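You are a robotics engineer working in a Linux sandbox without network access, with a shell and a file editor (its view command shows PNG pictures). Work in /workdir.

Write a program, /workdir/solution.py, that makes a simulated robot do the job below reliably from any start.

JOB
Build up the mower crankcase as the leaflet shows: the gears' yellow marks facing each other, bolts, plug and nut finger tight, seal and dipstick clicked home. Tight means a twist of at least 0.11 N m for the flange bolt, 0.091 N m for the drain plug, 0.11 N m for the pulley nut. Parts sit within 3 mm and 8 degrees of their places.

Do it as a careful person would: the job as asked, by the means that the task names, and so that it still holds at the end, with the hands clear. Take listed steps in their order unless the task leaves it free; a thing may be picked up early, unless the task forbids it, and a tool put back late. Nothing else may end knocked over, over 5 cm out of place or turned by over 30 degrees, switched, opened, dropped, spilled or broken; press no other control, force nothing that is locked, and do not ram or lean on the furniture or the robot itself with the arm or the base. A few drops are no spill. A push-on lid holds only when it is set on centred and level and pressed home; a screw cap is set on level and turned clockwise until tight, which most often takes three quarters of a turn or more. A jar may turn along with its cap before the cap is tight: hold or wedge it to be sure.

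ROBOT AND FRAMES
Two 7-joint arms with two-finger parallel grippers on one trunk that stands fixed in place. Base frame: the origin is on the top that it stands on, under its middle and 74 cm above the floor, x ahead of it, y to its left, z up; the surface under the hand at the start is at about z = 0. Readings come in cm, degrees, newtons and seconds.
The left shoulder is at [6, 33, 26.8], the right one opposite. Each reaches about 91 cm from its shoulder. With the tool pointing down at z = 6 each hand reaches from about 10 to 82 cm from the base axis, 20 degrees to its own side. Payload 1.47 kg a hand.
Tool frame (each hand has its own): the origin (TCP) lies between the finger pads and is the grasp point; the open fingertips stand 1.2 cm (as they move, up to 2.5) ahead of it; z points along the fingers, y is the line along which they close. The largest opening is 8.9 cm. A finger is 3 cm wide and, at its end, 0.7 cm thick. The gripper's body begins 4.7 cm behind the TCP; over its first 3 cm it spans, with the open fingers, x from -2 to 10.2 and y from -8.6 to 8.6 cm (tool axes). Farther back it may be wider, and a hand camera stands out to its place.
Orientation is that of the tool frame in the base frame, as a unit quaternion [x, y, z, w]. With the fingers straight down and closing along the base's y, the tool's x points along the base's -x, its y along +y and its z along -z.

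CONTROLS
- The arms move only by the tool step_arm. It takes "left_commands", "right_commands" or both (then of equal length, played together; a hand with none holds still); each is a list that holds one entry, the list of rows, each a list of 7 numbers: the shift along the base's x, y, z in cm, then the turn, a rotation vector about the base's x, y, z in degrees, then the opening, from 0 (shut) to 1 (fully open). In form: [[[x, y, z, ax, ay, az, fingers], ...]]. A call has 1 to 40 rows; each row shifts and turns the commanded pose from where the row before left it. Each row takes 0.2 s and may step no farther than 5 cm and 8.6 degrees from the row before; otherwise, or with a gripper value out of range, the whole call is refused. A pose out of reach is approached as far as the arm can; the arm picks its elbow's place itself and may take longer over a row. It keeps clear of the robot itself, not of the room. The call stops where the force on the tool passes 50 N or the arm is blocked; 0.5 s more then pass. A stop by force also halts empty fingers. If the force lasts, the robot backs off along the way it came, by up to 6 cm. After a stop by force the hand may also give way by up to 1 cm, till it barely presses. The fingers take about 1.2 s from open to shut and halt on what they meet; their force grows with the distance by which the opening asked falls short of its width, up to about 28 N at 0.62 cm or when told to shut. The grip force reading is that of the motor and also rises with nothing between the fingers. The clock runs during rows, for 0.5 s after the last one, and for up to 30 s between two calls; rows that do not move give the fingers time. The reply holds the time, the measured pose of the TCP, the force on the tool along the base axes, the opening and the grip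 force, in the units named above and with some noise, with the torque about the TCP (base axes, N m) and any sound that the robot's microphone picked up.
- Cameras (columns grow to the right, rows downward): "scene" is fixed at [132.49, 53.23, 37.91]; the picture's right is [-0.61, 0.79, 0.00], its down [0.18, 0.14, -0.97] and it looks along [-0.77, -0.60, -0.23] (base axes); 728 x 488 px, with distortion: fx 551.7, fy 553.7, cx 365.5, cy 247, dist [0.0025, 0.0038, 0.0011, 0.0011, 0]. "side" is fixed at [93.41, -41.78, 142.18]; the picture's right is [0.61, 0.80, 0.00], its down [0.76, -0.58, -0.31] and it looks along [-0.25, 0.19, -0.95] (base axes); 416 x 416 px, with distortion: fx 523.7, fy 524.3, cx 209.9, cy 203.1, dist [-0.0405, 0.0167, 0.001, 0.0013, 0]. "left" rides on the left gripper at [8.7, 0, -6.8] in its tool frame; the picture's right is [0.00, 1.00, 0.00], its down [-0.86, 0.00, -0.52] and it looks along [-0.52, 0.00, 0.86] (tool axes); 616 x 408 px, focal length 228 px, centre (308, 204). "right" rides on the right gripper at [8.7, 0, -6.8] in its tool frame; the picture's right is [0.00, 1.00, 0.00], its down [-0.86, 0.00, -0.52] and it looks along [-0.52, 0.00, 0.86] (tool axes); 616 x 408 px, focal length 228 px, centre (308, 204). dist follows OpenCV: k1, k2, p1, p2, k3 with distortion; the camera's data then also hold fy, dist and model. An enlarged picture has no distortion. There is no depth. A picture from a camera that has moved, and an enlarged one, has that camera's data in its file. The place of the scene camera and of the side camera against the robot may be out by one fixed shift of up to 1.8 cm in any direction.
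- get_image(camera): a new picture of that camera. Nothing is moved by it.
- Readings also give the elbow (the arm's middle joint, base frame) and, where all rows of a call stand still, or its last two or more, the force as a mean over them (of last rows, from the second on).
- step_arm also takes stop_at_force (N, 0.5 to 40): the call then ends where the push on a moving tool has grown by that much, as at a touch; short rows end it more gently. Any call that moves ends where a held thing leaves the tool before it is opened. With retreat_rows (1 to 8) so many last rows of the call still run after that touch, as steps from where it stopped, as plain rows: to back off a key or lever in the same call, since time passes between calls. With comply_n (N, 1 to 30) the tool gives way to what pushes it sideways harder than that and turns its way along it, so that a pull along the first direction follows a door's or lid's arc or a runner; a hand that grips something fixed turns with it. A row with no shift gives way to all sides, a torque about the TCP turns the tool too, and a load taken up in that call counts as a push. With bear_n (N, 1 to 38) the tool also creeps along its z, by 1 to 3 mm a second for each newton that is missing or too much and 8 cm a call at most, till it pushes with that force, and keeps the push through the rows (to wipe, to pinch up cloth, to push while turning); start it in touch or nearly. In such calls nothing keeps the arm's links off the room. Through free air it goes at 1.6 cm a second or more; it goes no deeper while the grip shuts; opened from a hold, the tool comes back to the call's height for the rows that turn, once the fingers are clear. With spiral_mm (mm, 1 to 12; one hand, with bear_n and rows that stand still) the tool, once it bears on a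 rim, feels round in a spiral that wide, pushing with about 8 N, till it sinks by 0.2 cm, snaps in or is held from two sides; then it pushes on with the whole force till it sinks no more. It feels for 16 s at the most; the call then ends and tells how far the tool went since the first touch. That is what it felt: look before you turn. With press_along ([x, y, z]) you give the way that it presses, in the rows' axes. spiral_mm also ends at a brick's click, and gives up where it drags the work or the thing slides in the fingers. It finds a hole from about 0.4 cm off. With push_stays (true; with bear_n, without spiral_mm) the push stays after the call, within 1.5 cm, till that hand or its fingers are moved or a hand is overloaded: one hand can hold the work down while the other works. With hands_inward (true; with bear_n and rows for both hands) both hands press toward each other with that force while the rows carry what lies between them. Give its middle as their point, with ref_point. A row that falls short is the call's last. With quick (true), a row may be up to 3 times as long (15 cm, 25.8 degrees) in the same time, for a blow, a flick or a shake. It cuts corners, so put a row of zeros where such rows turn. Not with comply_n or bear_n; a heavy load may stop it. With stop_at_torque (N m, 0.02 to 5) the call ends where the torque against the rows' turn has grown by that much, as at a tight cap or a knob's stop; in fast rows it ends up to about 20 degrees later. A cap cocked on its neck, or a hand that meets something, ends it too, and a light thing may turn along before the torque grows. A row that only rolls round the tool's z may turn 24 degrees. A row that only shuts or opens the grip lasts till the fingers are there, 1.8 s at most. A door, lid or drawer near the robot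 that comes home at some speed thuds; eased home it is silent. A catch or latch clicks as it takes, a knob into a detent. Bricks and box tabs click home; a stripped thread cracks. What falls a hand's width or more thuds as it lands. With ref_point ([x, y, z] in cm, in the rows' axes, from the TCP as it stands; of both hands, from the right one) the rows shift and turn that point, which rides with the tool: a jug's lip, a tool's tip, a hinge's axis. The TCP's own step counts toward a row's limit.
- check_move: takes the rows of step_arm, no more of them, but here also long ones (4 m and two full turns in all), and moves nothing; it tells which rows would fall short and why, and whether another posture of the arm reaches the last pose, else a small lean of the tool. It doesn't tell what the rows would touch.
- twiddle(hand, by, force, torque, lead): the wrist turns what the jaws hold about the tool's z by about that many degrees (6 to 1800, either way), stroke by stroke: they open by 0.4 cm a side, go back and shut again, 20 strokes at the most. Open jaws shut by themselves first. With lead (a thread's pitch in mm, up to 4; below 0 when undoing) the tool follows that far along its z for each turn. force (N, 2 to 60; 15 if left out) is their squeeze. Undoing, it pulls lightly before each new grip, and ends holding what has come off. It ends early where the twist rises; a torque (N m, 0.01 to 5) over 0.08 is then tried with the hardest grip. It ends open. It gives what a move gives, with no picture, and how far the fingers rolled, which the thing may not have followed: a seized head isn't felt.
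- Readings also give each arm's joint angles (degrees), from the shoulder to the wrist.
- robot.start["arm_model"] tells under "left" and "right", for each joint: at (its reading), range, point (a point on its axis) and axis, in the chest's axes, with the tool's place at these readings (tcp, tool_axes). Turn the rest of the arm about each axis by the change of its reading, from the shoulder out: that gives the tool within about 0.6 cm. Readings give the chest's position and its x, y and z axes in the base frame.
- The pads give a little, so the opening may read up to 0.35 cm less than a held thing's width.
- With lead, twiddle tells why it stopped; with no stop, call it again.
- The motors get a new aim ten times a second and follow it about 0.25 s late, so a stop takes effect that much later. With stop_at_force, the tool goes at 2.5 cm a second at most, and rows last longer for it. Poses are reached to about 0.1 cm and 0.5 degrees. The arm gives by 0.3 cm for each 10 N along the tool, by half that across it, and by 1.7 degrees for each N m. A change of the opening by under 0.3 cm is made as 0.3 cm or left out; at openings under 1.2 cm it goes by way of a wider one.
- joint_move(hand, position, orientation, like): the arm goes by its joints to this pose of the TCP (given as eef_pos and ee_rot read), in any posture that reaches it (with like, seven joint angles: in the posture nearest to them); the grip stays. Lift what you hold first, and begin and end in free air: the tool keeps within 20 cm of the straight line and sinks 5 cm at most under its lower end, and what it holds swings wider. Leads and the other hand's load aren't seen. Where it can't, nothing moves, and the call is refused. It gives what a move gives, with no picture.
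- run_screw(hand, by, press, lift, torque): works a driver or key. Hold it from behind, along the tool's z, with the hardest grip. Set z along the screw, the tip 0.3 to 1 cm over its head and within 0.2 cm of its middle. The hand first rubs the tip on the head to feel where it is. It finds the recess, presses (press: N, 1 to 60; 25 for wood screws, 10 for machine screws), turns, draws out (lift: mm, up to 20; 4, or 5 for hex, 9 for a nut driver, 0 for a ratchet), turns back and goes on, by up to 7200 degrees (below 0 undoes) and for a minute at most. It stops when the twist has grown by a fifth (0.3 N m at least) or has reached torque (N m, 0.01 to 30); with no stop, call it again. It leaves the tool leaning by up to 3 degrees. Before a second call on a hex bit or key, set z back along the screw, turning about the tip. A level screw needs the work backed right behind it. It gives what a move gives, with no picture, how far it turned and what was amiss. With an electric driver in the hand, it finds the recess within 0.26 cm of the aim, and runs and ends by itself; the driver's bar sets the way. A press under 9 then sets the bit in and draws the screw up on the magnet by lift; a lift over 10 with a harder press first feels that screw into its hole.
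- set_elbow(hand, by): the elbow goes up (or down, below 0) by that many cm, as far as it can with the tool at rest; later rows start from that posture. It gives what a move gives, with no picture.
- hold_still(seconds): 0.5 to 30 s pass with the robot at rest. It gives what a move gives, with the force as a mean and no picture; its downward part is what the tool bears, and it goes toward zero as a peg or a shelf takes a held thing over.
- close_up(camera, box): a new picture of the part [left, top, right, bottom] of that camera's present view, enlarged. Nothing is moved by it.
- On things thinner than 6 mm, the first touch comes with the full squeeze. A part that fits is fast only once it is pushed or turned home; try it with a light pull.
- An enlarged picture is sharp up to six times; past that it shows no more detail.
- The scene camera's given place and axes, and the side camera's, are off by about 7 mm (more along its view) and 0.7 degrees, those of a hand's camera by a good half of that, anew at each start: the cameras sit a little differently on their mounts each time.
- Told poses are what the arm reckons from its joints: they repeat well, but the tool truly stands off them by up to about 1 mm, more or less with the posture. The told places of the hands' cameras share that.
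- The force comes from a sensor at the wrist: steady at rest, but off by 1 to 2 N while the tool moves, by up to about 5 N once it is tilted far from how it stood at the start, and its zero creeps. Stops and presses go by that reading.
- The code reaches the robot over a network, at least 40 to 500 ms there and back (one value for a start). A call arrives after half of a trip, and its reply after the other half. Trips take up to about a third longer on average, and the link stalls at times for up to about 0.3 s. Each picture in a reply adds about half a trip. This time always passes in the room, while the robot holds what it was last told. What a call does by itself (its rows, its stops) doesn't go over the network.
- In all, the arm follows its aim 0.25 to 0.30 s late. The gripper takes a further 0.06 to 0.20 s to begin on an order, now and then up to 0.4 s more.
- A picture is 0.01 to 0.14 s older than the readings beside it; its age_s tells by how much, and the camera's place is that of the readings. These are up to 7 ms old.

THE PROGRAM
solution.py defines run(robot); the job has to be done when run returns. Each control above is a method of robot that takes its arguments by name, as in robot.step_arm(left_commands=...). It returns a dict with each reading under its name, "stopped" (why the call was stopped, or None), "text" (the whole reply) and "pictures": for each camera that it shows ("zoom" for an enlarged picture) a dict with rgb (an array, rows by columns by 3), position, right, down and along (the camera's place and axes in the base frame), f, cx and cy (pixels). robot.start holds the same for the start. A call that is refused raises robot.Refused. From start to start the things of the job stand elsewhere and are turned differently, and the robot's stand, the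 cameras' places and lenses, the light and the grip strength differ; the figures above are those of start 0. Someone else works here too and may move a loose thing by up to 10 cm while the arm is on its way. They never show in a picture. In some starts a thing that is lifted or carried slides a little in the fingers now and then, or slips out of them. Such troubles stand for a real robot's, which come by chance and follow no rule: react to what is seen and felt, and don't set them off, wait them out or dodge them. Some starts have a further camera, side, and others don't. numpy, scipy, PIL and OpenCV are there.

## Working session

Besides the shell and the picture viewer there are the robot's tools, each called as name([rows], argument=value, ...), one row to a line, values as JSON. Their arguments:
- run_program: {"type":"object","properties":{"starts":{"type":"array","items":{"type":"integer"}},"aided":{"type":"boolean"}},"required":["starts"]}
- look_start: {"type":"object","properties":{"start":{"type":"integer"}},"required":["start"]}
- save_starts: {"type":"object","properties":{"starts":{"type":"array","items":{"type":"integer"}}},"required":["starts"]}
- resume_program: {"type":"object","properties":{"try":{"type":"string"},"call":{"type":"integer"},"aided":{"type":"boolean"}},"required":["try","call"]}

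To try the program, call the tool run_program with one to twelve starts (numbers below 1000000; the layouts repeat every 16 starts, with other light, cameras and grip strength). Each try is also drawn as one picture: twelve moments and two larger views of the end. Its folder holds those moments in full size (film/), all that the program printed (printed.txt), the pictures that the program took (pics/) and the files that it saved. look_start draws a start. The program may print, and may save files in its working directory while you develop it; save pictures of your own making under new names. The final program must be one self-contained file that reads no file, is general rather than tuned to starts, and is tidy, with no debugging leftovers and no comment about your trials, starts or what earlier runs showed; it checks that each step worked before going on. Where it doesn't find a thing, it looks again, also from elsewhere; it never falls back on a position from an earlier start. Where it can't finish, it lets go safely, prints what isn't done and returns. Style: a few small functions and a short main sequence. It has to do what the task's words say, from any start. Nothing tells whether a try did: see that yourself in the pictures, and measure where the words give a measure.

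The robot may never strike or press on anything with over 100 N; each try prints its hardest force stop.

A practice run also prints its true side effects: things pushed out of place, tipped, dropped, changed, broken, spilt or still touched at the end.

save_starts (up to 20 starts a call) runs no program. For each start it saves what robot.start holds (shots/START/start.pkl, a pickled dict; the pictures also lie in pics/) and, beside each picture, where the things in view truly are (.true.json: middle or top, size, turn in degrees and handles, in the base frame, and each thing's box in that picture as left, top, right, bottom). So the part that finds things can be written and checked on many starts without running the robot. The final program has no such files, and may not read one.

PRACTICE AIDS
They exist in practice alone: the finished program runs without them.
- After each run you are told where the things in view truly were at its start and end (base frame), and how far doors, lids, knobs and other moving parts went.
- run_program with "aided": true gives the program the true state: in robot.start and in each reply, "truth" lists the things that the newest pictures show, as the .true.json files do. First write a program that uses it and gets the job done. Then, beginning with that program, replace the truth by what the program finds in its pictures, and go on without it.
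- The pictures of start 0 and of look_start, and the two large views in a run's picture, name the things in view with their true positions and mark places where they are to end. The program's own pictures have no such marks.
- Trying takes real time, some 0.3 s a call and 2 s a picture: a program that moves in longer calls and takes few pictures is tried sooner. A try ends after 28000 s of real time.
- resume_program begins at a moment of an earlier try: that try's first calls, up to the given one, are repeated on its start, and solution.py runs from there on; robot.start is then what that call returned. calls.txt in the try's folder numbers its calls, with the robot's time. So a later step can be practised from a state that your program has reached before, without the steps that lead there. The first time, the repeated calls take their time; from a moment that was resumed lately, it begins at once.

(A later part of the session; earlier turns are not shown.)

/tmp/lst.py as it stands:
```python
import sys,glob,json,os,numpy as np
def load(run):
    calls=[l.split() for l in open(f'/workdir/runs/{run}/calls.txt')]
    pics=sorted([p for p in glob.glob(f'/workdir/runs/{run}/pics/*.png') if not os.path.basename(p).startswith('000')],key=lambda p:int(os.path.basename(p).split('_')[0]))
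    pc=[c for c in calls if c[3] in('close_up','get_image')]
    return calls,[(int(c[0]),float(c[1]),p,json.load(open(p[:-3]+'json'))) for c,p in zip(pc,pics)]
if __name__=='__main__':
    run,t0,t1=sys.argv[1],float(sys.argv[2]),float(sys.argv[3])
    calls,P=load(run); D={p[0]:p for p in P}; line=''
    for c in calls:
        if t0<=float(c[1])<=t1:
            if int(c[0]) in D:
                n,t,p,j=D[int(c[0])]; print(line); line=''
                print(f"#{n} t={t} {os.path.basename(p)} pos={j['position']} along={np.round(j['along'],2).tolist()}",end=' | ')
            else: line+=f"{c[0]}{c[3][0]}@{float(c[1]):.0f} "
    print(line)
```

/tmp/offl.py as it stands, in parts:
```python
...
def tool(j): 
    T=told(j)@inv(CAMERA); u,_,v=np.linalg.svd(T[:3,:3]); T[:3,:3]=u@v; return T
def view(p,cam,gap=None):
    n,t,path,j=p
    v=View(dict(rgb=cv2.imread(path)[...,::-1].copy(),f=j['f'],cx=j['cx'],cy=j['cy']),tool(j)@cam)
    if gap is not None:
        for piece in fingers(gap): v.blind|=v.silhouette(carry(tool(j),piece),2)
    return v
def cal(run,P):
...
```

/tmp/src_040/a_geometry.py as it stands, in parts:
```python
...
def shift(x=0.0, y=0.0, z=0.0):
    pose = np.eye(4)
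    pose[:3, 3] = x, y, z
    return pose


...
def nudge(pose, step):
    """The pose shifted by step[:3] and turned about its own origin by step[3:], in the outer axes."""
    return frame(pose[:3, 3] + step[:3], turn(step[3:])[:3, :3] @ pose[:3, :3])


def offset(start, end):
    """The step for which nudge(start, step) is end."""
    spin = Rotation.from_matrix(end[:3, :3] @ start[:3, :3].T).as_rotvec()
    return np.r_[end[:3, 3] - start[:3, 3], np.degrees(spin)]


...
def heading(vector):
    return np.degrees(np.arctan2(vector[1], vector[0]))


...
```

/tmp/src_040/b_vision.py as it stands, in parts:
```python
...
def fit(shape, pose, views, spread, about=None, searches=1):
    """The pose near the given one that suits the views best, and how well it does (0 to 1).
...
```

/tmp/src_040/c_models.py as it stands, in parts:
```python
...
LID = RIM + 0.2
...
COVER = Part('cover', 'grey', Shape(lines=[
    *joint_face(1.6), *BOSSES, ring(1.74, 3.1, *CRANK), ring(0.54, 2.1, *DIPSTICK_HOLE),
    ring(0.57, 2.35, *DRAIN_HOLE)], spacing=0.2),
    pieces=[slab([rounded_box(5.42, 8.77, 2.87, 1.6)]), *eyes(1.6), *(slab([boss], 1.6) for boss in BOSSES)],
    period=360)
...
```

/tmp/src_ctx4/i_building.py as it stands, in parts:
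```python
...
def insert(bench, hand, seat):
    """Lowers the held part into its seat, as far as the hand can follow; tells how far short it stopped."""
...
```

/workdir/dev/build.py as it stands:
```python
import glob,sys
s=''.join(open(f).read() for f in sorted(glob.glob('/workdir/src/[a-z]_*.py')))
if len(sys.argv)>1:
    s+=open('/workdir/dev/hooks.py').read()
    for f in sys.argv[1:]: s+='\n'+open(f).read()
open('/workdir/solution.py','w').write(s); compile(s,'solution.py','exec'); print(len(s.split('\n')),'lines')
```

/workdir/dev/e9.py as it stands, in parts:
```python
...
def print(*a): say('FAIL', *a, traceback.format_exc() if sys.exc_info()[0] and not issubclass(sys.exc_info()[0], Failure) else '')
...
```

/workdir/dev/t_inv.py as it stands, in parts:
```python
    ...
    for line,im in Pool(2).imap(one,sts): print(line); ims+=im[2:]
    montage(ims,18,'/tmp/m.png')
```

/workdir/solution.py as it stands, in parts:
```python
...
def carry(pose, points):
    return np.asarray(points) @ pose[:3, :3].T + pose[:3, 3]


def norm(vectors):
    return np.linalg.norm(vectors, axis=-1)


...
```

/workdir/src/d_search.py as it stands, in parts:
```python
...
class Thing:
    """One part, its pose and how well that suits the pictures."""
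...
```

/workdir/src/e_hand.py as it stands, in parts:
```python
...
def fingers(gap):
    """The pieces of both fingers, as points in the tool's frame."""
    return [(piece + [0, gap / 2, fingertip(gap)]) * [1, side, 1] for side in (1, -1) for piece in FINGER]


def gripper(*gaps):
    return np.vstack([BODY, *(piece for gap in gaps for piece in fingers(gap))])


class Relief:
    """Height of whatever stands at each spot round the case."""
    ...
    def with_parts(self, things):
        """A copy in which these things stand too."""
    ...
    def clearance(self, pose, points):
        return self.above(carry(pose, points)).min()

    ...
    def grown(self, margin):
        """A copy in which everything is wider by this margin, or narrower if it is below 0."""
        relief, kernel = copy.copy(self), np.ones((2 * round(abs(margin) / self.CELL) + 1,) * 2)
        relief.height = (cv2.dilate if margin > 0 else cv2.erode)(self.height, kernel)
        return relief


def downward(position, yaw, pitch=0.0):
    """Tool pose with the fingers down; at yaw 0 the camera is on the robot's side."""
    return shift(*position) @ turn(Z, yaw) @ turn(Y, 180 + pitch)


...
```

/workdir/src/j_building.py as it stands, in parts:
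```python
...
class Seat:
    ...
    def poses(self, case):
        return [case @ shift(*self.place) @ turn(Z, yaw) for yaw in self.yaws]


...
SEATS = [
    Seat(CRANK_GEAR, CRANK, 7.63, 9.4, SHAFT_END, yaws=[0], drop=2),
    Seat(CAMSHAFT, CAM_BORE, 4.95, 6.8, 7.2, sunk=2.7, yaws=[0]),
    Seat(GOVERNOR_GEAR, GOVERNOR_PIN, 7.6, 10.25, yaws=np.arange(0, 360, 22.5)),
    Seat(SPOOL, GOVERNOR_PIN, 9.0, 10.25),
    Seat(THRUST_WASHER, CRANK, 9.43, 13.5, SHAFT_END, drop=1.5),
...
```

```bash
cd /workdir; python3 dev/build.py; ls runs/043_start113; grep -n "p=\[59.[56]" runs/043_start113/out.txt | cut -c1-200; cat > /tmp/t15.py <<'E'
import sys; sys.path.insert(0,'/tmp')
from offl import *
R=[]
with open('/workdir/runs/043_start113/views.pkl','rb') as f:
    while True:
        try: R.append(pickle.load(f))
        except EOFError: break
V=[r for r in R if r['kind']=='view']
calls,P=lst.load('043_start113')
print(len(V),len(P),V[0].keys())
for r,p in list(zip(V,P))[:16]:
    print(r['hand'],r['tool'][:3,3].round(2),'yaw',round(heading(-r['tool'][:3,0])),'told vs tool',offset(r['tool'],tool(p[3])).round(2))
C=pickle.load(open('/tmp/off/041_start113.pkl','rb')); K=C[0][1]
for nm,case in (('unmoved',K),('moved',nudge(K,np.array([-.41,.23,0,0,0,2.6])))):
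    rel=Relief(K,case).with_parts([Thing(s.part,s.poses(case)[0]) for s in SEATS[:15]])
    for yaw in range(0,360,30):
        T=downward((59.6,12.1,11),yaw)
        sweep=np.vstack([p for g in np.linspace(2,7.2,5) for p in fingers(g)])
        print(nm,yaw,round(float(rel.grown(.5).clearance(T,sweep)),2),round(float(rel.clearance(T,gripper(2))),2),end=' | ')
    print()
E
python3 /tmp/t15.py
```

```text
2146 lines
calls.txt
film
film.png
out.txt
pics
printed.txt
solution.py
views.pkl
1:  #1 t=2083 l step_arm[4]  go<go<rise p=[59.63 12.32 19.71] f=[ 0.  -0.6 -0.3] g=6.72 j=[ 20.  22.   1. -98.] w=17 stops so far: 1, the hardest at 51 N
54:  #40 t=2139 l joint_move  swing<travel<bring<regard<inspect p=[59.61 12.14 13.58] f=[ 0.3 -0.5  0.1] g=6.72 j=[ 22.  25.  -1. 141.] w=73 stops so far: 1, the hardest at 51 N
55:  #41 t=2140 l step_arm[2]  go<go<travel p=[59.65 12.11 10.92] f=[ 0.  -0.6  0. ] g=6.72 j=[ 22.  27.  -1. 141.] w=74 stops so far: 1, the hardest at 51 N
60:  #43 t=2144 l step_arm[1]  grip<prepare<prepare<pick p=[59.66 12.12 10.94] f=[ 0.1 -0.6  0.1] g=7.23 j=[ 22.  27.  -1. 141.] w=81 stops so far: 1, the hardest at 51 N
61:  #44 t=2145 l step_arm[1]  go<go<travel p=[59.63 12.09 14.96] f=[-0.4 -0.3 -0.2] g=7.23 j=[ 22.  24.  -1. 141.] w=82 stops so far: 1, the hardest at 51 N
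28 30 dict_keys(['kind', 'number', 'png', 'f', 'centre', 'pose', 'tool', 'gap', 'hand', 'case', 'wood', 'blind', 'who', 'tag', 'call'])
left [53.48 21.19 31.98] yaw -180 told vs tool [   6.04   -8.97  -17.14   15.71    9.36 -119.15]
left [34.52 21.16 31.95] yaw 180 told vs tool [  9.49 -68.96  -2.05   0.31  15.08   0.27]
left [34.48 45.19 31.96] yaw 180 told vs tool [ 18.86 -24.04   0.08   0.31  -0.07   0.33]
left [52.49 45.19 31.98] yaw 180 told vs tool [-1.813e+01 -2.406e+01  2.000e-02  2.800e-01  1.000e-02 -3.000e-02]
right [53.53 -0.78 31.94] yaw -180 told vs tool [-1.921e+01  4.591e+01  1.000e-01  3.000e-02  5.000e-02 -3.000e-01]
right [34.56 -0.85 32.01] yaw -180 told vs tool [17.74 45.99  0.05 -0.08  0.09 -0.31]
right [ 34.54 -24.87  31.97] yaw -180 told vs tool [ 1.903e+01  2.424e+01 -3.000e-02  1.000e-02 -0.000e+00  2.000e-01]
right [ 52.54 -24.84  32.04] yaw -180 told vs tool [-1.796e+01  2.414e+01 -1.000e-01  3.000e-02 -1.000e-02  1.900e-01]
right [41.55 10.14 29.96] yaw -180 told vs tool [ -6.97 -34.86   1.96   0.08  -0.04  -0.  ]
left [63.61  5.3   9.59] yaw -60 told vs tool [ -11.04  -30.01   22.39    5.06   -2.88 -120.06]
left [59.65 12.11 10.92] yaw -60 told vs tool [ -18.09   -1.86   19.01   15.56   -9.17 -119.09]
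left [60.37 12.04  6.9 ] yaw 176 told vs tool [  3.08  -6.75   2.72  23.19 -14.33 121.95]
left [59.86 12.01  7.66] yaw 175 told vs tool [-3.700e-01  7.000e-02  3.290e+00  1.203e+01 -8.670e+00  1.247e+02]
right [ 41.71 -16.85   8.13] yaw -180 told vs tool [18.47 28.85 -1.16  0.5  21.94 -3.83]
right [ 49.55 -16.82   9.54] yaw 180 told vs tool [10.12 28.8  -1.87  1.4  11.88 -5.35]
right [ 50.69 -17.13   7.23] yaw -179 told vs tool [-8.95  0.43  0.86  0.47 -9.28 -0.82]
unmoved 0 4.95 3.67 | unmoved 30 -2.38 -0.35 | unmoved 60 -2.6 2.42 | unmoved 90 -2.6 2.42 | unmoved 120 -2.07 3.22 | unmoved 150 2.82 4.95 | unmoved 180 4.95 7.5 | unmoved 210 -2.38 4.22 | unmoved 240 -2.6 2.42 | unmoved 270 -2.6 2.42 | unmoved 300 -2.07 3.22 | unmoved 330 2.82 4.32 | 
moved 0 4.95 3.67 | moved 30 -1.77 -0.35 | moved 60 -2.38 2.42 | moved 90 -2.38 2.42 | moved 120 1.83 4.32 | moved 150 3.13 4.95 | moved 180 4.95 7.5 | moved 210 -1.77 4.32 | moved 240 -2.38 2.42 | moved 270 -2.38 2.42 | moved 300 1.83 4.32 | moved 330 3.13 4.32 | 
```

```bash
cd /workdir; cat > /tmp/t16.py <<'E'
import sys; sys.path.insert(0,'/tmp')
from offl import *
R=[]
with open('/workdir/runs/043_start113/views.pkl','rb') as f:
    while True:
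        try: R.append(pickle.load(f))
        except EOFError: break
V=[r for r in R if r['kind']=='view']
calls,P=lst.load('043_start113'); P=P[2:]
C=dict(zip(('left','right'),pickle.load(open('/tmp/off/041_start113.pkl','rb'))))
print({k:v[1][:3,3].round(2) for k,v in C.items()})
for r,p in zip(V,P):
    if 'overview' in r['who']:
        cam,case,_=C[r['hand']]; e=case@shift(z=LID)
        print(r['hand'],'told vs tool',offset(r['tool'],tool(p[3])).round(2))
        for nm,pose in (('online',r['pose']),('told',tool(p[3])@cam)):
            v=view(p,cam,2); v.pose=pose
            f,s=fit(COVER.shape,e,[v],(.3,.3,0,0,0,2),searches=2); print('  ',nm,offset(e,f).round(2),round(s,2))
print(np.array([offset(r['tool'],tool(p[3])) for r,p in zip(V,P)]).round(2)[:12])
E
python3 /tmp/t16.py
```

```text
{'left': array([49.31, 10.04,  0.  ]), 'right': array([49.52, 10.16,  0.  ])}
right told vs tool [ 0.01  0.11 -0.03  0.03 -0.05  0.03]
   online [-0.45  0.07  0.    0.    0.    2.49] 0.75
   told [-0.42  0.2   0.    0.    0.    2.52] 0.75
left told vs tool [-0.19 -0.05  0.06  0.07 -0.01  0.02]
   online [-0.22  0.26  0.    0.    0.    2.54] 0.73
   told [-0.4   0.24  0.    0.    0.    2.57] 0.73
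[[-0.14 -0.04  0.06  0.11  0.05  0.07]
 [-0.16 -0.03  0.05  0.04  0.01  0.05]
 [-0.16 -0.06  0.08  0.1   0.04  0.05]
 [-0.19 -0.05  0.08  0.1   0.07  0.06]
 [ 0.04  0.15 -0.    0.15 -0.   -0.01]
 [ 0.02  0.15 -0.07  0.06 -0.01 -0.03]
 [ 0.04  0.15 -0.05  0.08 -0.04 -0.  ]
 [ 0.03  0.13 -0.06  0.06 -0.04 -0.01]
 [ 0.01  0.11 -0.03  0.03 -0.05  0.03]
 [-0.16 -0.01  0.03  0.09 -0.   -0.01]
 [-0.16 -0.03  0.03  0.05 -0.08  0.06]
 [-0.19 -0.04  0.07  0.1   0.    0.  ]]
```

```bash
cd /workdir; python3 dev/build.py; awk 'length>120' solution.py; diff /tmp/final_040.py solution.py | grep '^>' ; cp solution.py /tmp/final_044.py; rm -rf /tmp/src_044; cp -r src /tmp/src_044; grep -n "say(\|_print\|COUNT\|open(" solution.py | head
```

```text
2146 lines
>     wooden = ((tint > (-0.1, -0.2)) & (tint < (0.2, 0.07))).all(-1) & on_board(view.board, view.plane(BOARD))
> def on_board(board, points):
>     return (np.abs(carry(inv(board), points)[..., :2]) < FITTINGS[0][2:4]).all(-1)
> def candidates(part, views, mask, *likely):
>         floor = BOARD * on_board(view.board, view.ray(np.argwhere(patch).mean(0)[::-1], BOARD + half))
>     masks['green'] &= on_board(view.board, view.plane(BOARD))
>                 for thing in candidates(part, [view], mask[part.colour] & area)]
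>     def __init__(self, board, case):
>         for box in FITTINGS:
>             self.add(carry(self.to_case @ board, box_corners(*box)))
>         self.add(box_corners(*CASE_BOXES[2]))
>         self.camera, self.board, self.case, self.wood = CAMERA, None, None, None
>         view.wood, view.board = self.wood, self.board
>     """Both hands, the board, the case on it, the parts that lie about and those that are built in."""
>         self.board, self.case, self.loose, self.built, self.tried = shift(50), shift(50), [], [], []
>         self.ground, self.tiles, self.before, self.dowels = Relief(self.board, self.case), [], None, shift()
>     @property
>     def closed(self):
>         """Whether the cover is on."""
>         return any(thing.part is COVER for thing in self.built)
> 
>     def prepare(self, hand, opening):
>         """Sets the empty fingers to this opening, after lifting them to where they have room for that."""
>         sweep = np.vstack([piece for gap in np.linspace(hand.gap, opening, 5) for piece in fingers(gap)])
>         room = self.relief().grown(0.5).clearance(hand.aim, sweep)
>         if room < 0.5:
>             hand.rise(1 - room)
>         hand.grip(opening)
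> 
>         pitfalls = PITFALLS[self.closed:]
>             hand.board = hand.case = self.board = self.case = case
>             hand.camera, self.ground = camera, Relief(self.board, self.case)
>         views, board = [], carry(self.board, np.mgrid[-15:16, -40:41, 1:2].reshape(3, -1).T)
>                 middle = carry(self.board, (x + stray, (y + stray) * hand.side, 0))
>         self.prepare(hand, 2)
>         self.bring(hand, downward(carry(self.board, (-8, 0, 30)), 180, 15))
>         return hand.look(carry(self.board, box_corners(-2.5, 0, 10, 10, 0) + RIM * Z))
>         self.follow(*self.before)
> 
>     def follow(self, hand, view):
>         """Whether this overview shows that the case has been pushed aside; if so, its new place is noted."""
>         shape, expected = (COVER.shape, hand.case @ shift(z=LID)) if self.closed else (CASE, hand.case)
>         seen, score = fit(shape, expected, [view], (.3, .3, 0, 0, 0, 2), searches=2)
>         if score < 0.48 or norm(offset(expected, seen) * [1, 1, 0, 0, 0, 0.15]) < 0.22:
>             return False
>         step = inv(expected) @ seen
>         for thing in self.built:
>             thing.pose = self.case @ step @ inv(self.case) @ thing.pose
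>         for owner in (self, *self.hands):
>             owner.case = owner.case @ step
>         self.ground, self.before = Relief(self.board, self.case), (hand, view)
>         return True
> 
>     def was_pushed(self):
>         """Looks anew at where the case stands; a gasket lying askew on it would be taken for its rim."""
>         return self.follow(self.before[0], self.overview(self.before[0]))
>             _, views = self.regard(thing, 2.5)
>                 for found in candidates(part, views, masks[part.colour], thing.pose)]
>     bench.prepare(hand, opening)
>     bench.prepare(taker, grasp.width + 2)
>     spots = [carry(bench.board, (x, y * side, 0)) * [1, 1, 0]
>                     or way[0] > 0.01 and (not on_board(bench.board, ahead) or thing.on_case)):
>     bench.prepare(hand, 0)
>     bench.prepare(hand, HOOK_GAP)
>         bench.prepare(hand, gap)
>         bench.prepare(hand, opening)
>     if (thing is None or count > 2) and seat.part is not GASKET and bench.was_pushed():
>         thing = examine(bench, seat)
```

run_program(starts=[117,118,119,120,121,122,123,124,125,129])

```text
start 117: the program ran to its end; ended at 2813 s after 1310 calls; force stops 0; side effects: none; picture: runs/044_start117/film.png
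truly, at the start (base frame, cm): crank gear middle [62.5, -40.1, 1.9], turned 140.0 degrees; camshaft middle [64.6, -27.6, 4.0], turned 153.0 degrees; governor gear middle [54.5, -21.6, 1.7], turned 86.0 degrees; governor spool middle [42.1, -40.3, 1.9], turned -147.0 degrees; thrust washer middle [54.5, -16.5, 2.0], turned 90.0 degrees; crank bearing middle [55.9, -33.1, 1.6], turned 13.0 degrees; dowel pin middle [66.3, 5.0, 1.2], turned 130.0 degrees; dowel pin middle [59.6, -10.3, 2.2], turned -68.0 degrees; case gasket middle [41.5, -27.5, 2.1], turned 90.0 degrees; sump cover middle [41.5, 27.3, 2.6], turned 90.0 degrees; drive pulley middle [54.0, 25.7, 2.0], turned -159.0 degrees; pulley washer middle [54.5, 33.0, 2.1], turned 90.0 degrees; flange bolt middle [61.5, 0.0, 1.7], turned 105.0 degrees; flange bolt middle [59.9, 7.7, 1.7], turned 69.0 degrees; flange bolt middle [44.2, 14.2, 1.7], turned 170.0 degrees; flange bolt middle [64.2, 19.1, 1.7], turned 79.0 degrees
truly, at the end (base frame, cm): crank gear middle [49.5, -1.8, 8.5], turned 89.0 degrees; camshaft middle [49.5, 3.6, 7.9], turned 89.0 degrees; governor gear middle [49.6, -5.5, 8.3], turned 45.0 degrees; governor spool middle [49.5, -5.5, 9.9], turned 121.0 degrees; thrust washer middle [49.5, -1.9, 9.5], turned 149.0 degrees; crank bearing middle [49.6, -1.8, 10.2], turned 72.0 degrees; dowel pin middle [43.4, -4.0, 9.7], turned 125.0 degrees; case gasket middle [49.5, 0.0, 9.6], turned 90.0 degrees; sump cover middle [49.5, 0.0, 11.2], turned 90.0 degrees; drive pulley middle [49.5, -1.8, 14.5], turned 89.0 degrees; pulley washer middle [49.5, -1.9, 15.6], turned 61.0 degrees; flange bolt middle [54.6, -8.4, 10.6], turned 82.0 degrees; flange bolt middle [44.4, 8.5, 10.6], turned 108.0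 degrees; flange bolt middle [44.4, -8.4, 10.6], turned 14.0 degrees; flange bolt middle [54.6, 8.5, 10.6], turned -8.0 degrees; oil seal middle [49.5, -1.8, 12.7], turned 115.0 degrees

start 118: the program ran to its end; ended at 2670 s after 1358 calls; force stops 0; side effects: none; picture: runs/044_start118/film.png
truly, at the start (base frame, cm): crank gear middle [62.0, -24.5, 1.9], turned 90.0 degrees; camshaft middle [59.0, -15.0, 4.2], turned 90.0 degrees; governor gear middle [64.4, -4.2, 1.7], turned 8.0 degrees; governor spool middle [51.1, -14.2, 1.9], turned 149.0 degrees; thrust washer middle [54.5, -6.5, 2.0], turned 90.0 degrees; crank bearing middle [54.0, -23.5, 1.6], turned 90.0 degrees; dowel pin middle [66.3, -24.2, 1.2], turned -5.0 degrees; dowel pin middle [66.5, -9.3, 1.2], turned -100.0 degrees; case gasket middle [41.5, -17.5, 2.1], turned 90.0 degrees; sump cover middle [36.7, 46.5, 2.5], turned -79.0 degrees; drive pulley middle [59.0, 31.8, 2.0], turned 30.0 degrees; pulley washer middle [54.5, 43.0, 2.1], turned 90.0 degrees; flange bolt middle [49.1, 26.6, 1.7], turned -63.0 degrees; flange bolt middle [60.3, 19.4, 1.7], turned -137.0 degrees; flange bolt middle [64.4, 15.1, 1.7], turned -107.0 degrees; flange bolt middle [67.4, 25.7, 0.9], turned -3.0 degrees
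truly, at the end (base frame, cm): crank gear middle [49.6, 8.2, 8.5], turned 90.0 degrees; camshaft middle [49.6, 13.6, 7.9], turned 90.0 degrees; governor gear middle [49.6, 4.6, 8.3], turned -90.0 degrees; governor spool middle [49.5, 4.6, 9.9], turned 118.0 degrees; thrust washer middle [49.5, 8.2, 9.5], turned 154.0 degrees; crank bearing middle [49.6, 8.1, 10.2], turned 150.0 degrees; dowel pin middle [43.5, 6.0, 9.7], turned 28.0 degrees; dowel pin middle [55.6, 14.0, 9.7], turned -78.0 degrees; case gasket middle [49.6, 10.1, 9.6], turned 90.0 degrees; sump cover middle [49.5, 10.0, 11.2], turned 90.0 degrees; drive pulley middle [49.5, 8.2, 14.5], turned 90.0 degrees; pulley washer middle [49.6, 8.2, 15.6], turned 60.0 degrees; flange bolt middle [44.5, 1.6, 10.6], turned 102.0 degrees; flange bolt middle [54.6, 18.5, 10.6], turned -10.0 degrees; flange bolt middle [44.4, 18.5, 10.6], turned -42.0 degrees; flange bolt middle [54.7, 1.6, 10.6], turned -52.0 degrees
the bolt slipped out of the fingers; trying again
the bolt slipped out of the fingers; trying again

start 119: the program ran to its end; ended at 2579 s after 1305 calls; force stops 0; side effects: none; picture: runs/044_start119/film.png
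truly, at the start (base frame, cm): crank gear middle [63.1, -29.7, 1.9], turned -166.0 degrees; camshaft middle [59.0, -15.0, 4.2], turned 90.0 degrees; governor gear middle [61.1, -4.5, 1.7], turned 15.0 degrees; governor spool middle [52.5, -13.8, 1.9], turned -15.0 degrees; thrust washer middle [54.5, -6.5, 2.0], turned 90.0 degrees; crank bearing middle [63.3, -23.0, 1.6], turned -21.0 degrees; dowel pin middle [66.1, 28.5, 1.2], turned -82.0 degrees; dowel pin middle [65.2, 0.2, 2.2], turned -138.0 degrees; case gasket middle [41.5, -17.5, 2.1], turned 90.0 degrees; sump cover middle [35.6, 42.3, 2.6], turned 6.0 degrees; drive pulley middle [55.3, 35.0, 2.0], turned 90.0 degrees; pulley washer middle [54.5, 43.0, 2.1], turned 90.0 degrees; flange bolt middle [62.9, 15.6, 1.7], turned -45.0 degrees; flange bolt middle [63.8, 6.6, 2.1], turned -2.0 degrees; flange bolt middle [51.7, 26.2, 1.7], turned 131.0 degrees; flange bolt middle [62.3, 28.5, 3.1], turned 90.0 degrees
truly, at the end (base frame, cm): crank gear middle [49.5, 8.2, 8.5], turned 90.0 degrees; camshaft middle [49.5, 13.6, 7.9], turned 90.0 degrees; governor gear middle [49.5, 4.5, 8.3], turned -22.0 degrees; governor spool middle [49.5, 4.5, 9.9], turned -45.0 degrees; thrust washer middle [49.5, 8.2, 9.5], turned 150.0 degrees; crank bearing middle [49.6, 8.1, 10.2], turned 39.0 degrees; dowel pin middle [43.5, 6.0, 9.7], turned -77.0 degrees; case gasket middle [49.5, 10.0, 9.6], turned 90.0 degrees; sump cover middle [49.5, 10.0, 11.2], turned 90.0 degrees; drive pulley middle [49.5, 8.1, 14.5], turned 93.0 degrees; pulley washer middle [49.5, 8.2, 15.6], turned 59.0 degrees; flange bolt middle [44.4, 1.5, 10.6], turned -27.0 degrees; flange bolt middle [54.6, 1.5, 10.6], turned -43.0 degrees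; flange bolt middle [44.4, 18.4, 10.6], turned 15.0 degrees; flange bolt middle [54.6, 18.4, 10.6], turned -124.0 degrees; oil seal middle [49.5, 8.1, 12.7], turned -124.0 degrees
the seal lies badly in the fingers; trying again
the nut is not where it was seen; trying again

start 120: the program ran to its end; ended at 2730 s after 1306 calls; force stops 0; side effects: none; picture: runs/044_start120/film.png
truly, at the start (base frame, cm): crank gear middle [62.6, -38.7, 1.9], turned 30.0 degrees; camshaft middle [59.0, -25.0, 4.2], turned 90.0 degrees; governor gear middle [62.0, -16.5, 1.7], turned 90.0 degrees; governor spool middle [52.4, -28.4, 1.9], turned -11.0 degrees; thrust washer middle [54.5, -16.5, 2.0], turned 90.0 degrees; crank bearing middle [54.0, -33.5, 1.6], turned 90.0 degrees; dowel pin middle [64.8, -8.9, 2.2], turned -167.0 degrees; dowel pin middle [66.8, -4.3, 0.5], turned -89.0 degrees; case gasket middle [41.5, -27.5, 2.1], turned 90.0 degrees; sump cover middle [33.8, 32.9, 2.6], turned 165.0 degrees; drive pulley middle [54.7, 22.3, 2.0], turned -80.0 degrees; pulley washer middle [54.5, 33.0, 2.1], turned 90.0 degrees; flange bolt middle [59.9, -3.1, 1.7], turned 118.0 degrees; flange bolt middle [64.2, 14.9, 1.7], turned -24.0 degrees; flange bolt middle [45.9, 13.2, 1.7], turned -112.0 degrees; flange bolt middle [62.3, 18.5, 3.1], turned 90.0 degrees
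truly, at the end (base frame, cm): crank gear middle [49.5, -1.8, 8.5], turned 89.0 degrees; camshaft middle [49.5, 3.6, 7.9], turned 90.0 degrees; governor gear middle [49.5, -5.5, 8.3], turned -22.0 degrees; governor spool middle [49.5, -5.5, 9.9], turned -101.0 degrees; thrust washer middle [49.6, -1.8, 9.5], turned 180.0 degrees; crank bearing middle [49.6, -1.8, 10.2], turned 149.0 degrees; dowel pin middle [55.6, 4.0, 9.8], turned -164.0 degrees; dowel pin middle [43.5, -4.0, 9.7], turned 32.0 degrees; case gasket middle [49.5, 0.0, 9.6], turned 90.0 degrees; sump cover middle [49.5, 0.0, 11.2], turned 90.0 degrees; drive pulley middle [49.5, -1.8, 14.5], turned 91.0 degrees; pulley washer middle [49.5, -1.8, 15.6], turned 59.0 degrees; flange bolt middle [44.4, 8.5, 10.6], turned 106.0 degrees; flange bolt middle [54.6, -8.4, 10.6], turned 15.0 degrees; flange bolt middle [44.4, -8.4, 10.6], turned 38.0 degrees; flange bolt middle [54.6, 8.5, 10.6], turned -122.0 degrees
the bearing is not where it was seen; trying again
the bolt slipped out of the fingers; trying again
the fingers met something on the way to the dipstick; trying again

start 121: the program ran to its end; ended at 2358 s after 1165 calls; force stops 0; side effects: none; picture: runs/044_start121/film.png
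truly, at the start (base frame, cm): crank gear middle [62.0, -44.5, 1.9], turned 90.0 degrees; camshaft middle [59.0, -35.0, 4.2], turned 90.0 degrees; governor gear middle [61.4, -23.1, 1.7], turned 15.0 degrees; governor spool middle [60.9, -49.2, 1.9], turned 145.0 degrees; thrust washer middle [54.5, -26.5, 2.0], turned 90.0 degrees; crank bearing middle [54.1, -49.9, 1.6], turned 104.0 degrees; dowel pin middle [65.1, -37.7, 2.2], turned 34.0 degrees; dowel pin middle [66.4, -8.8, 1.2], turned -40.0 degrees; case gasket middle [41.5, -37.5, 2.1], turned 90.0 degrees; sump cover middle [41.5, 17.4, 2.5], turned 90.0 degrees; drive pulley middle [44.8, 32.6, 1.6], turned 116.0 degrees; pulley washer middle [54.5, 23.0, 2.1], turned 90.0 degrees; flange bolt middle [50.0, 5.4, 1.7], turned 52.0 degrees; flange bolt middle [62.0, -10.6, 1.7], turned 124.0 degrees; flange bolt middle [60.3, 1.8, 1.7], turned 35.0 degrees; flange bolt middle [67.6, -2.8, 0.7], turned 59.0 degrees
truly, at the end (base frame, cm): crank gear middle [49.6, -11.8, 8.5], turned 88.0 degrees; camshaft middle [49.6, -6.4, 7.9], turned 92.0 degrees; governor gear middle [49.5, -15.4, 8.3], turned -157.0 degrees; governor spool middle [49.5, -15.4, 9.9], turned 114.0 degrees; thrust washer middle [49.5, -11.9, 9.5], turned -178.0 degrees; crank bearing middle [49.6, -11.8, 10.2], turned 163.0 degrees; dowel pin middle [55.6, -5.9, 9.7], turned 60.0 degrees; dowel pin middle [43.5, -14.0, 9.7], turned 16.0 degrees; case gasket middle [49.6, -10.0, 9.6], turned 90.0 degrees; sump cover middle [49.6, -9.9, 11.2], turned 90.0 degrees; drive pulley middle [49.5, -11.8, 14.5], turned 90.0 degrees; pulley washer middle [49.6, -11.8, 15.6], turned 59.0 degrees; flange bolt middle [54.6, -1.5, 10.6],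 turned -9.0 degrees; flange bolt middle [44.4, -1.5, 10.6], turned 22.0 degrees; flange bolt middle [54.6, -18.4, 10.6], turned -14.0 degrees; flange bolt middle [44.4, -18.4, 10.6], turned -1.0 degrees

start 122: the program ran to its end; ended at 2854 s after 1436 calls; force stops 0; side effects: none; picture: runs/044_start122/film.png
truly, at the start (base frame, cm): crank gear middle [63.4, -26.3, 1.9], turned 77.0 degrees; camshaft middle [59.0, -15.0, 4.2], turned 90.0 degrees; governor gear middle [62.0, -6.5, 1.7], turned 90.0 degrees; governor spool middle [59.3, -21.3, 1.9], turned 168.0 degrees; thrust washer middle [54.5, -6.5, 2.0], turned 90.0 degrees; crank bearing middle [54.0, -23.5, 1.6], turned 90.0 degrees; dowel pin middle [64.2, 1.2, 2.2], turned 80.0 degrees; dowel pin middle [66.1, -6.1, 1.2], turned -167.0 degrees; case gasket middle [41.5, -17.5, 2.1], turned 90.0 degrees; sump cover middle [41.5, 37.3, 2.6], turned 90.0 degrees; drive pulley middle [64.7, 46.3, 2.0], turned -103.0 degrees; pulley washer middle [54.5, 43.0, 2.1], turned 90.0 degrees; flange bolt middle [47.7, 24.0, 1.7], turned 23.0 degrees; flange bolt middle [63.2, 7.9, 1.7], turned 113.0 degrees; flange bolt middle [58.9, 27.3, 1.7], turned 29.0 degrees; flange bolt middle [66.7, 26.3, 0.7], turned 12.0 degrees
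truly, at the end (base frame, cm): crank gear middle [49.6, 8.1, 8.5], turned 88.0 degrees; camshaft middle [49.5, 13.6, 7.9], turned 92.0 degrees; governor gear middle [49.5, 4.6, 8.3], turned -22.0 degrees; governor spool middle [49.5, 4.5, 9.9], turned 108.0 degrees; thrust washer middle [49.6, 8.1, 9.5], turned 150.0 degrees; crank bearing middle [49.6, 8.1, 10.2], turned 150.0 degrees; dowel pin middle [43.5, 6.0, 9.8], turned -150.0 degrees; case gasket middle [49.5, 10.0, 9.6], turned 90.0 degrees; sump cover middle [49.5, 10.0, 11.2], turned 90.0 degrees; drive pulley middle [49.5, 8.1, 14.5], turned 90.0 degrees; pulley washer middle [49.6, 8.1, 15.6], turned 59.0 degrees; flange bolt middle [54.6, 1.5, 10.6], turned 17.0 degrees; flange bolt middle [44.4, 1.5, 10.6], turned -21.0 degrees; flange bolt middle [54.6, 18.4, 10.6], turned -3.0 degrees; flange bolt middle [44.4, 18.4, 10.6], turned 177.0 degrees; oil seal middle [49.5, 8.1, 12.7], turned -82.0 degrees
the bolt slipped out of the fingers; trying again
the bolt slipped out of the fingers; trying again
the pulley slipped out of the fingers; trying again

start 123: the program ran to its end; ended at 2469 s after 1248 calls; force stops 1, the hardest at 53 N; side effects: none; picture: runs/044_start123/film.png
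truly, at the start (base frame, cm): crank gear middle [63.5, -37.7, 1.9], turned -174.0 degrees; camshaft middle [63.9, -25.8, 4.0], turned 120.0 degrees; governor gear middle [63.3, -13.4, 1.7], turned -100.0 degrees; governor spool middle [46.1, -13.9, 1.9], turned 128.0 degrees; thrust washer middle [54.5, -16.5, 2.0], turned 90.0 degrees; crank bearing middle [54.2, -39.0, 1.6], turned -114.0 degrees; dowel pin middle [62.3, -9.0, 2.2], turned 90.0 degrees; dowel pin middle [66.7, 0.3, 0.5], turned -88.0 degrees; case gasket middle [41.5, -27.5, 2.1], turned 90.0 degrees; sump cover middle [41.5, 27.3, 2.6], turned 90.0 degrees; drive pulley middle [54.3, 24.2, 2.0], turned -126.0 degrees; pulley washer middle [54.5, 33.0, 2.1], turned 90.0 degrees; flange bolt middle [58.7, 17.7, 1.7], turned 135.0 degrees; flange bolt middle [60.7, -2.3, 1.7], turned 163.0 degrees; flange bolt middle [43.5, 13.9, 1.7], turned -131.0 degrees; flange bolt middle [62.3, 18.5, 3.1], turned 90.0 degrees
truly, at the end (base frame, cm): crank gear middle [49.6, -1.9, 8.5], turned 90.0 degrees; camshaft middle [49.6, 3.6, 7.9], turned 90.0 degrees; governor gear middle [49.5, -5.5, 8.3], turned 90.0 degrees; governor spool middle [49.5, -5.4, 9.9], turned 98.0 degrees; thrust washer middle [49.6, -1.8, 9.5], turned 150.0 degrees; crank bearing middle [49.6, -1.8, 10.2], turned -52.0 degrees; dowel pin middle [43.5, -4.0, 9.7], turned 105.0 degrees; dowel pin middle [55.6, 4.0, 9.7], turned -172.0 degrees; case gasket middle [49.5, -0.1, 9.6], turned 90.0 degrees; sump cover middle [49.5, 0.0, 11.2], turned 90.0 degrees; drive pulley middle [49.5, -1.8, 14.5], turned 88.0 degrees; pulley washer middle [49.5, -1.8, 15.6], turned 60.0 degrees; flange bolt middle [44.4, -8.4, 10.6], turned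 38.0 degrees; flange bolt middle [54.6, -8.5, 10.6], turned 21.0 degrees; flange bolt middle [44.4, 8.5, 10.6], turned 49.0 degrees; flange bolt middle [54.6, 8.4, 10.6], turned -127.0 degrees
the crank gear slipped out of the fingers; trying again

start 124: the program ran to its end; ended at 2904 s after 1408 calls; force stops 0; side effects: none; picture: runs/044_start124/film.png
truly, at the start (base frame, cm): crank gear middle [63.7, -22.2, 1.9], turned 85.0 degrees; camshaft middle [59.0, -15.0, 4.2], turned 90.0 degrees; governor gear middle [62.0, -6.5, 1.7], turned 90.0 degrees; governor spool middle [61.2, -29.1, 1.9], turned 142.0 degrees; thrust washer middle [54.5, -6.5, 2.0], turned 90.0 degrees; crank bearing middle [54.0, -27.9, 1.6], turned 122.0 degrees; dowel pin middle [66.1, -10.9, 1.2], turned 75.0 degrees; dowel pin middle [66.1, -0.6, 1.2], turned 36.0 degrees; case gasket middle [41.5, -17.5, 2.1], turned 90.0 degrees; sump cover middle [39.8, 39.2, 2.6], turned 64.0 degrees; drive pulley middle [55.3, 35.0, 2.0], turned 90.0 degrees; pulley washer middle [54.5, 43.0, 2.1], turned 90.0 degrees; flange bolt middle [60.1, 8.6, 1.7], turned -120.0 degrees; flange bolt middle [61.9, 19.9, 1.7], turned -29.0 degrees; flange bolt middle [47.1, 23.7, 1.7], turned 46.0 degrees; flange bolt middle [66.2, 18.1, 1.2], turned -13.0 degrees
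truly, at the end (base frame, cm): crank gear middle [49.5, 8.1, 8.5], turned 90.0 degrees; camshaft middle [49.6, 13.5, 7.9], turned 90.0 degrees; governor gear middle [49.5, 4.5, 8.3], turned -23.0 degrees; governor spool middle [49.6, 4.5, 9.9], turned 81.0 degrees; thrust washer middle [49.6, 8.1, 9.5], turned 150.0 degrees; crank bearing middle [49.6, 8.1, 10.2], turned 180.0 degrees; dowel pin middle [43.5, 6.0, 9.7], turned 114.0 degrees; dowel pin middle [55.6, 14.0, 9.7], turned 50.0 degrees; case gasket middle [49.6, 10.0, 9.6], turned 90.0 degrees; sump cover middle [49.6, 10.0, 11.2], turned 90.0 degrees; drive pulley middle [49.5, 8.1, 14.5], turned 91.0 degrees; pulley washer middle [49.5, 8.1, 15.6], turned 60.0 degrees; flange bolt middle [44.4, 1.5, 10.6], turned 39.0 degrees; flange bolt middle [54.6, 18.4, 10.6], turned -34.0 degrees; flange bolt middle [54.6, 1.5, 10.6], turned 62.0 degrees; flange bolt middle [44.4, 18.4, 10.6], turned -40.0 degrees
the seal slipped out of the fingers; trying again
the fingers met something on the way to the dipstick; trying again

start 125: the program ran to its end; ended at 2455 s after 1153 calls; force stops 0; side effects: none; picture: runs/044_start125/film.png
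truly, at the start (base frame, cm): crank gear middle [54.4, -35.0, 1.9], turned -47.0 degrees; camshaft middle [64.3, -20.2, 4.0], turned -70.0 degrees; governor gear middle [62.0, -11.5, 1.7], turned 90.0 degrees; governor spool middle [54.8, -17.6, 1.9], turned 93.0 degrees; thrust washer middle [54.5, -11.5, 2.0], turned 90.0 degrees; crank bearing middle [63.5, -29.3, 1.6], turned 145.0 degrees; dowel pin middle [60.4, -37.3, 0.5], turned 165.0 degrees; dowel pin middle [66.4, 13.4, 1.2], turned -20.0 degrees; case gasket middle [41.5, -22.5, 2.1], turned 90.0 degrees; sump cover middle [41.5, 32.3, 2.6], turned 90.0 degrees; drive pulley middle [55.3, 30.0, 2.0], turned 90.0 degrees; pulley washer middle [54.5, 38.0, 2.1], turned 90.0 degrees; flange bolt middle [42.6, 19.3, 1.7], turned 88.0 degrees; flange bolt middle [60.0, 12.0, 1.7], turned 78.0 degrees; flange bolt middle [58.6, 19.9, 1.7], turned 57.0 degrees; flange bolt middle [62.3, 23.5, 3.1], turned 90.0 degrees
truly, at the end (base frame, cm): crank gear middle [49.5, 3.1, 8.5], turned 90.0 degrees; camshaft middle [49.6, 8.6, 7.9], turned 90.0 degrees; governor gear middle [49.5, -0.5, 8.3], turned -22.0 degrees; governor spool middle [49.6, -0.5, 9.9], turned 3.0 degrees; thrust washer middle [49.6, 3.1, 9.5], turned 150.0 degrees; crank bearing middle [49.6, 3.1, 10.2], turned -155.0 degrees; dowel pin middle [43.6, 1.0, 9.7], turned 165.0 degrees; dowel pin middle [55.7, 9.0, 9.8], turned -15.0 degrees; case gasket middle [49.6, 5.0, 9.6], turned 90.0 degrees; sump cover middle [49.6, 5.0, 11.2], turned 90.0 degrees; drive pulley middle [49.6, 3.2, 14.5], turned 91.0 degrees; pulley washer middle [49.6, 3.2, 15.6], turned 59.0 degrees; flange bolt middle [44.5, 13.4, 10.6], turned -69.0 degrees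; flange bolt middle [54.7, -3.5, 10.6], turned 16.0 degrees; flange bolt middle [44.5, -3.5, 10.6], turned 40.0 degrees; flange bolt middle [54.7, 13.4, 10.6], turned -127.0 degrees
the seal lies badly in the fingers; trying again
the fingers closed to 0.00 cm on the nut; trying again

start 129: the program ran to its end; ended at 2581 s after 1365 calls; force stops 0; side effects: none; picture: runs/044_start129/film.png
truly, at the start (base frame, cm): crank gear middle [63.2, -25.5, 1.9], turned 104.0 degrees; camshaft middle [59.0, -15.0, 4.2], turned 90.0 degrees; governor gear middle [63.2, -6.7, 1.7], turned -109.0 degrees; governor spool middle [46.0, -29.5, 1.9], turned 19.0 degrees; thrust washer middle [54.5, -6.5, 2.0], turned 90.0 degrees; crank bearing middle [55.0, -30.8, 1.6], turned -136.0 degrees; dowel pin middle [67.8, 4.1, 0.5], turned 95.0 degrees; dowel pin middle [62.3, 6.0, 2.2], turned 90.0 degrees; case gasket middle [41.5, -17.5, 2.1], turned 90.0 degrees; sump cover middle [41.5, 37.4, 2.6], turned 90.0 degrees; drive pulley middle [51.8, 53.1, 1.6], turned 85.0 degrees; pulley washer middle [54.5, 43.0, 2.1], turned 90.0 degrees; flange bolt middle [65.8, 15.8, 1.3], turned -5.0 degrees; flange bolt middle [34.6, 21.1, 1.7], turned -111.0 degrees; flange bolt middle [38.1, 24.7, 1.7], turned 171.0 degrees; flange bolt middle [65.8, 22.1, 1.2], turned -23.0 degrees
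truly, at the end (base frame, cm): crank gear middle [49.5, 8.1, 8.5], turned 90.0 degrees; camshaft middle [49.6, 13.5, 7.9], turned 90.0 degrees; governor gear middle [49.5, 4.5, 8.3], turned 135.0 degrees; governor spool middle [49.5, 4.5, 9.9], turned -41.0 degrees; thrust washer middle [49.5, 8.1, 9.5], turned 149.0 degrees; crank bearing middle [49.6, 8.1, 10.2], turned -76.0 degrees; dowel pin middle [55.6, 14.0, 9.7], turned -37.0 degrees; dowel pin middle [43.5, 6.0, 9.7], turned 80.0 degrees; case gasket middle [49.5, 10.0, 9.6], turned 90.0 degrees; sump cover middle [49.5, 10.0, 11.2], turned 90.0 degrees; drive pulley middle [51.8, 53.2, 1.5], turned 85.0 degrees; pulley washer middle [54.5, 43.0, 2.1], turned 90.0 degrees; flange bolt middle [54.6, 1.5, 10.6], turned -43.0 degrees; flange bolt middle [44.4, 1.5, 10.6], turned 43.0 degrees; flange bolt middle [54.6, 18.4, 10.6], turned -9.0 degrees; flange bolt middle [44.4, 18.4, 10.6], turned -43.0 degrees
the crank gear is not where it was seen; trying again
the crank gear is nowhere to be seen; trying again
the fingers met something on the way to the bolt; trying again
the seal slipped out of the fingers; trying again
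the fingers have no room at the seal; trying again
the fingers have no room at the seal; trying again
the fingers have no room at the seal; trying again
the fingers have no room at the seal; trying again
the fingers have no room at the seal; trying again
the fingers have no room at the seal; trying again
the fingers have no room at the seal; trying again
the fingers have no room at the seal; trying again
the fingers have no room at the seal; trying again
the fingers have no room at the seal; trying again
the fingers have no room at the seal; trying again
the fingers have no room at the seal; trying again
the fingers have no room at the seal; trying again
Stopped: the seal could not be built in. Not done: seal, dipstick, drain plug, pulley, pulley washer, nut
```

```bash
cd /workdir; diff solution.py /tmp/final_044.py && echo same; cat > /tmp/ends.py <<'E'
import sys; sys.path.insert(0,'/tmp')
from offl import *
rows=[]
for s in (117,118,119,120,121,122,123,124,125):
    run=f'044_start{s}'; calls,P=lst.load(run); C=cal(run,P); goal=downward(carry(C[1][1],(-8,0,30)),180,15)
    O=[p for p in P[16:] if norm(offset(tool(p[3]),goal)[:3])<0.9 and norm(offset(tool(p[3]),goal)[3:])<2]
    def closed(p):
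        im=cv2.imread(p[2]).astype(int); return im
    # overview before the pulley (seal, dipstick, plug in), and the last look at the nut
    pre=[p for p in O if (lambda im:((im[...,2]>1.5*im[...,1])&(im[...,2]>50))[120:230,280:420].sum()>400)(cv2.imread(p[2]).astype(int))]
    ims=[]
    for p in ((pre or O)[-1],P[-1]):
        im=cv2.resize(cv2.imread(p[2]),(330,219),interpolation=cv2.INTER_AREA); cv2.putText(im,f'{s} t={p[1]:.0f}',(4,16),0,.55,(255,0,0),2); ims.append(im)
    rows.append(np.hstack(ims))
rows.append(rows[0]*0)
cv2.imwrite('/tmp/m.png',np.vstack([np.hstack(rows[i:i+2]) for i in range(0,10,2)]))
E
python3 /tmp/ends.py; ls runs/044_start129/pics | grep png | sort -n | tail -8
```

```text
same
1399_zoom.png
1402_zoom.png
1408_zoom.png
1411_zoom.png
1415_zoom.png
1418_zoom.png
1422_zoom.png
1425_zoom.png
```

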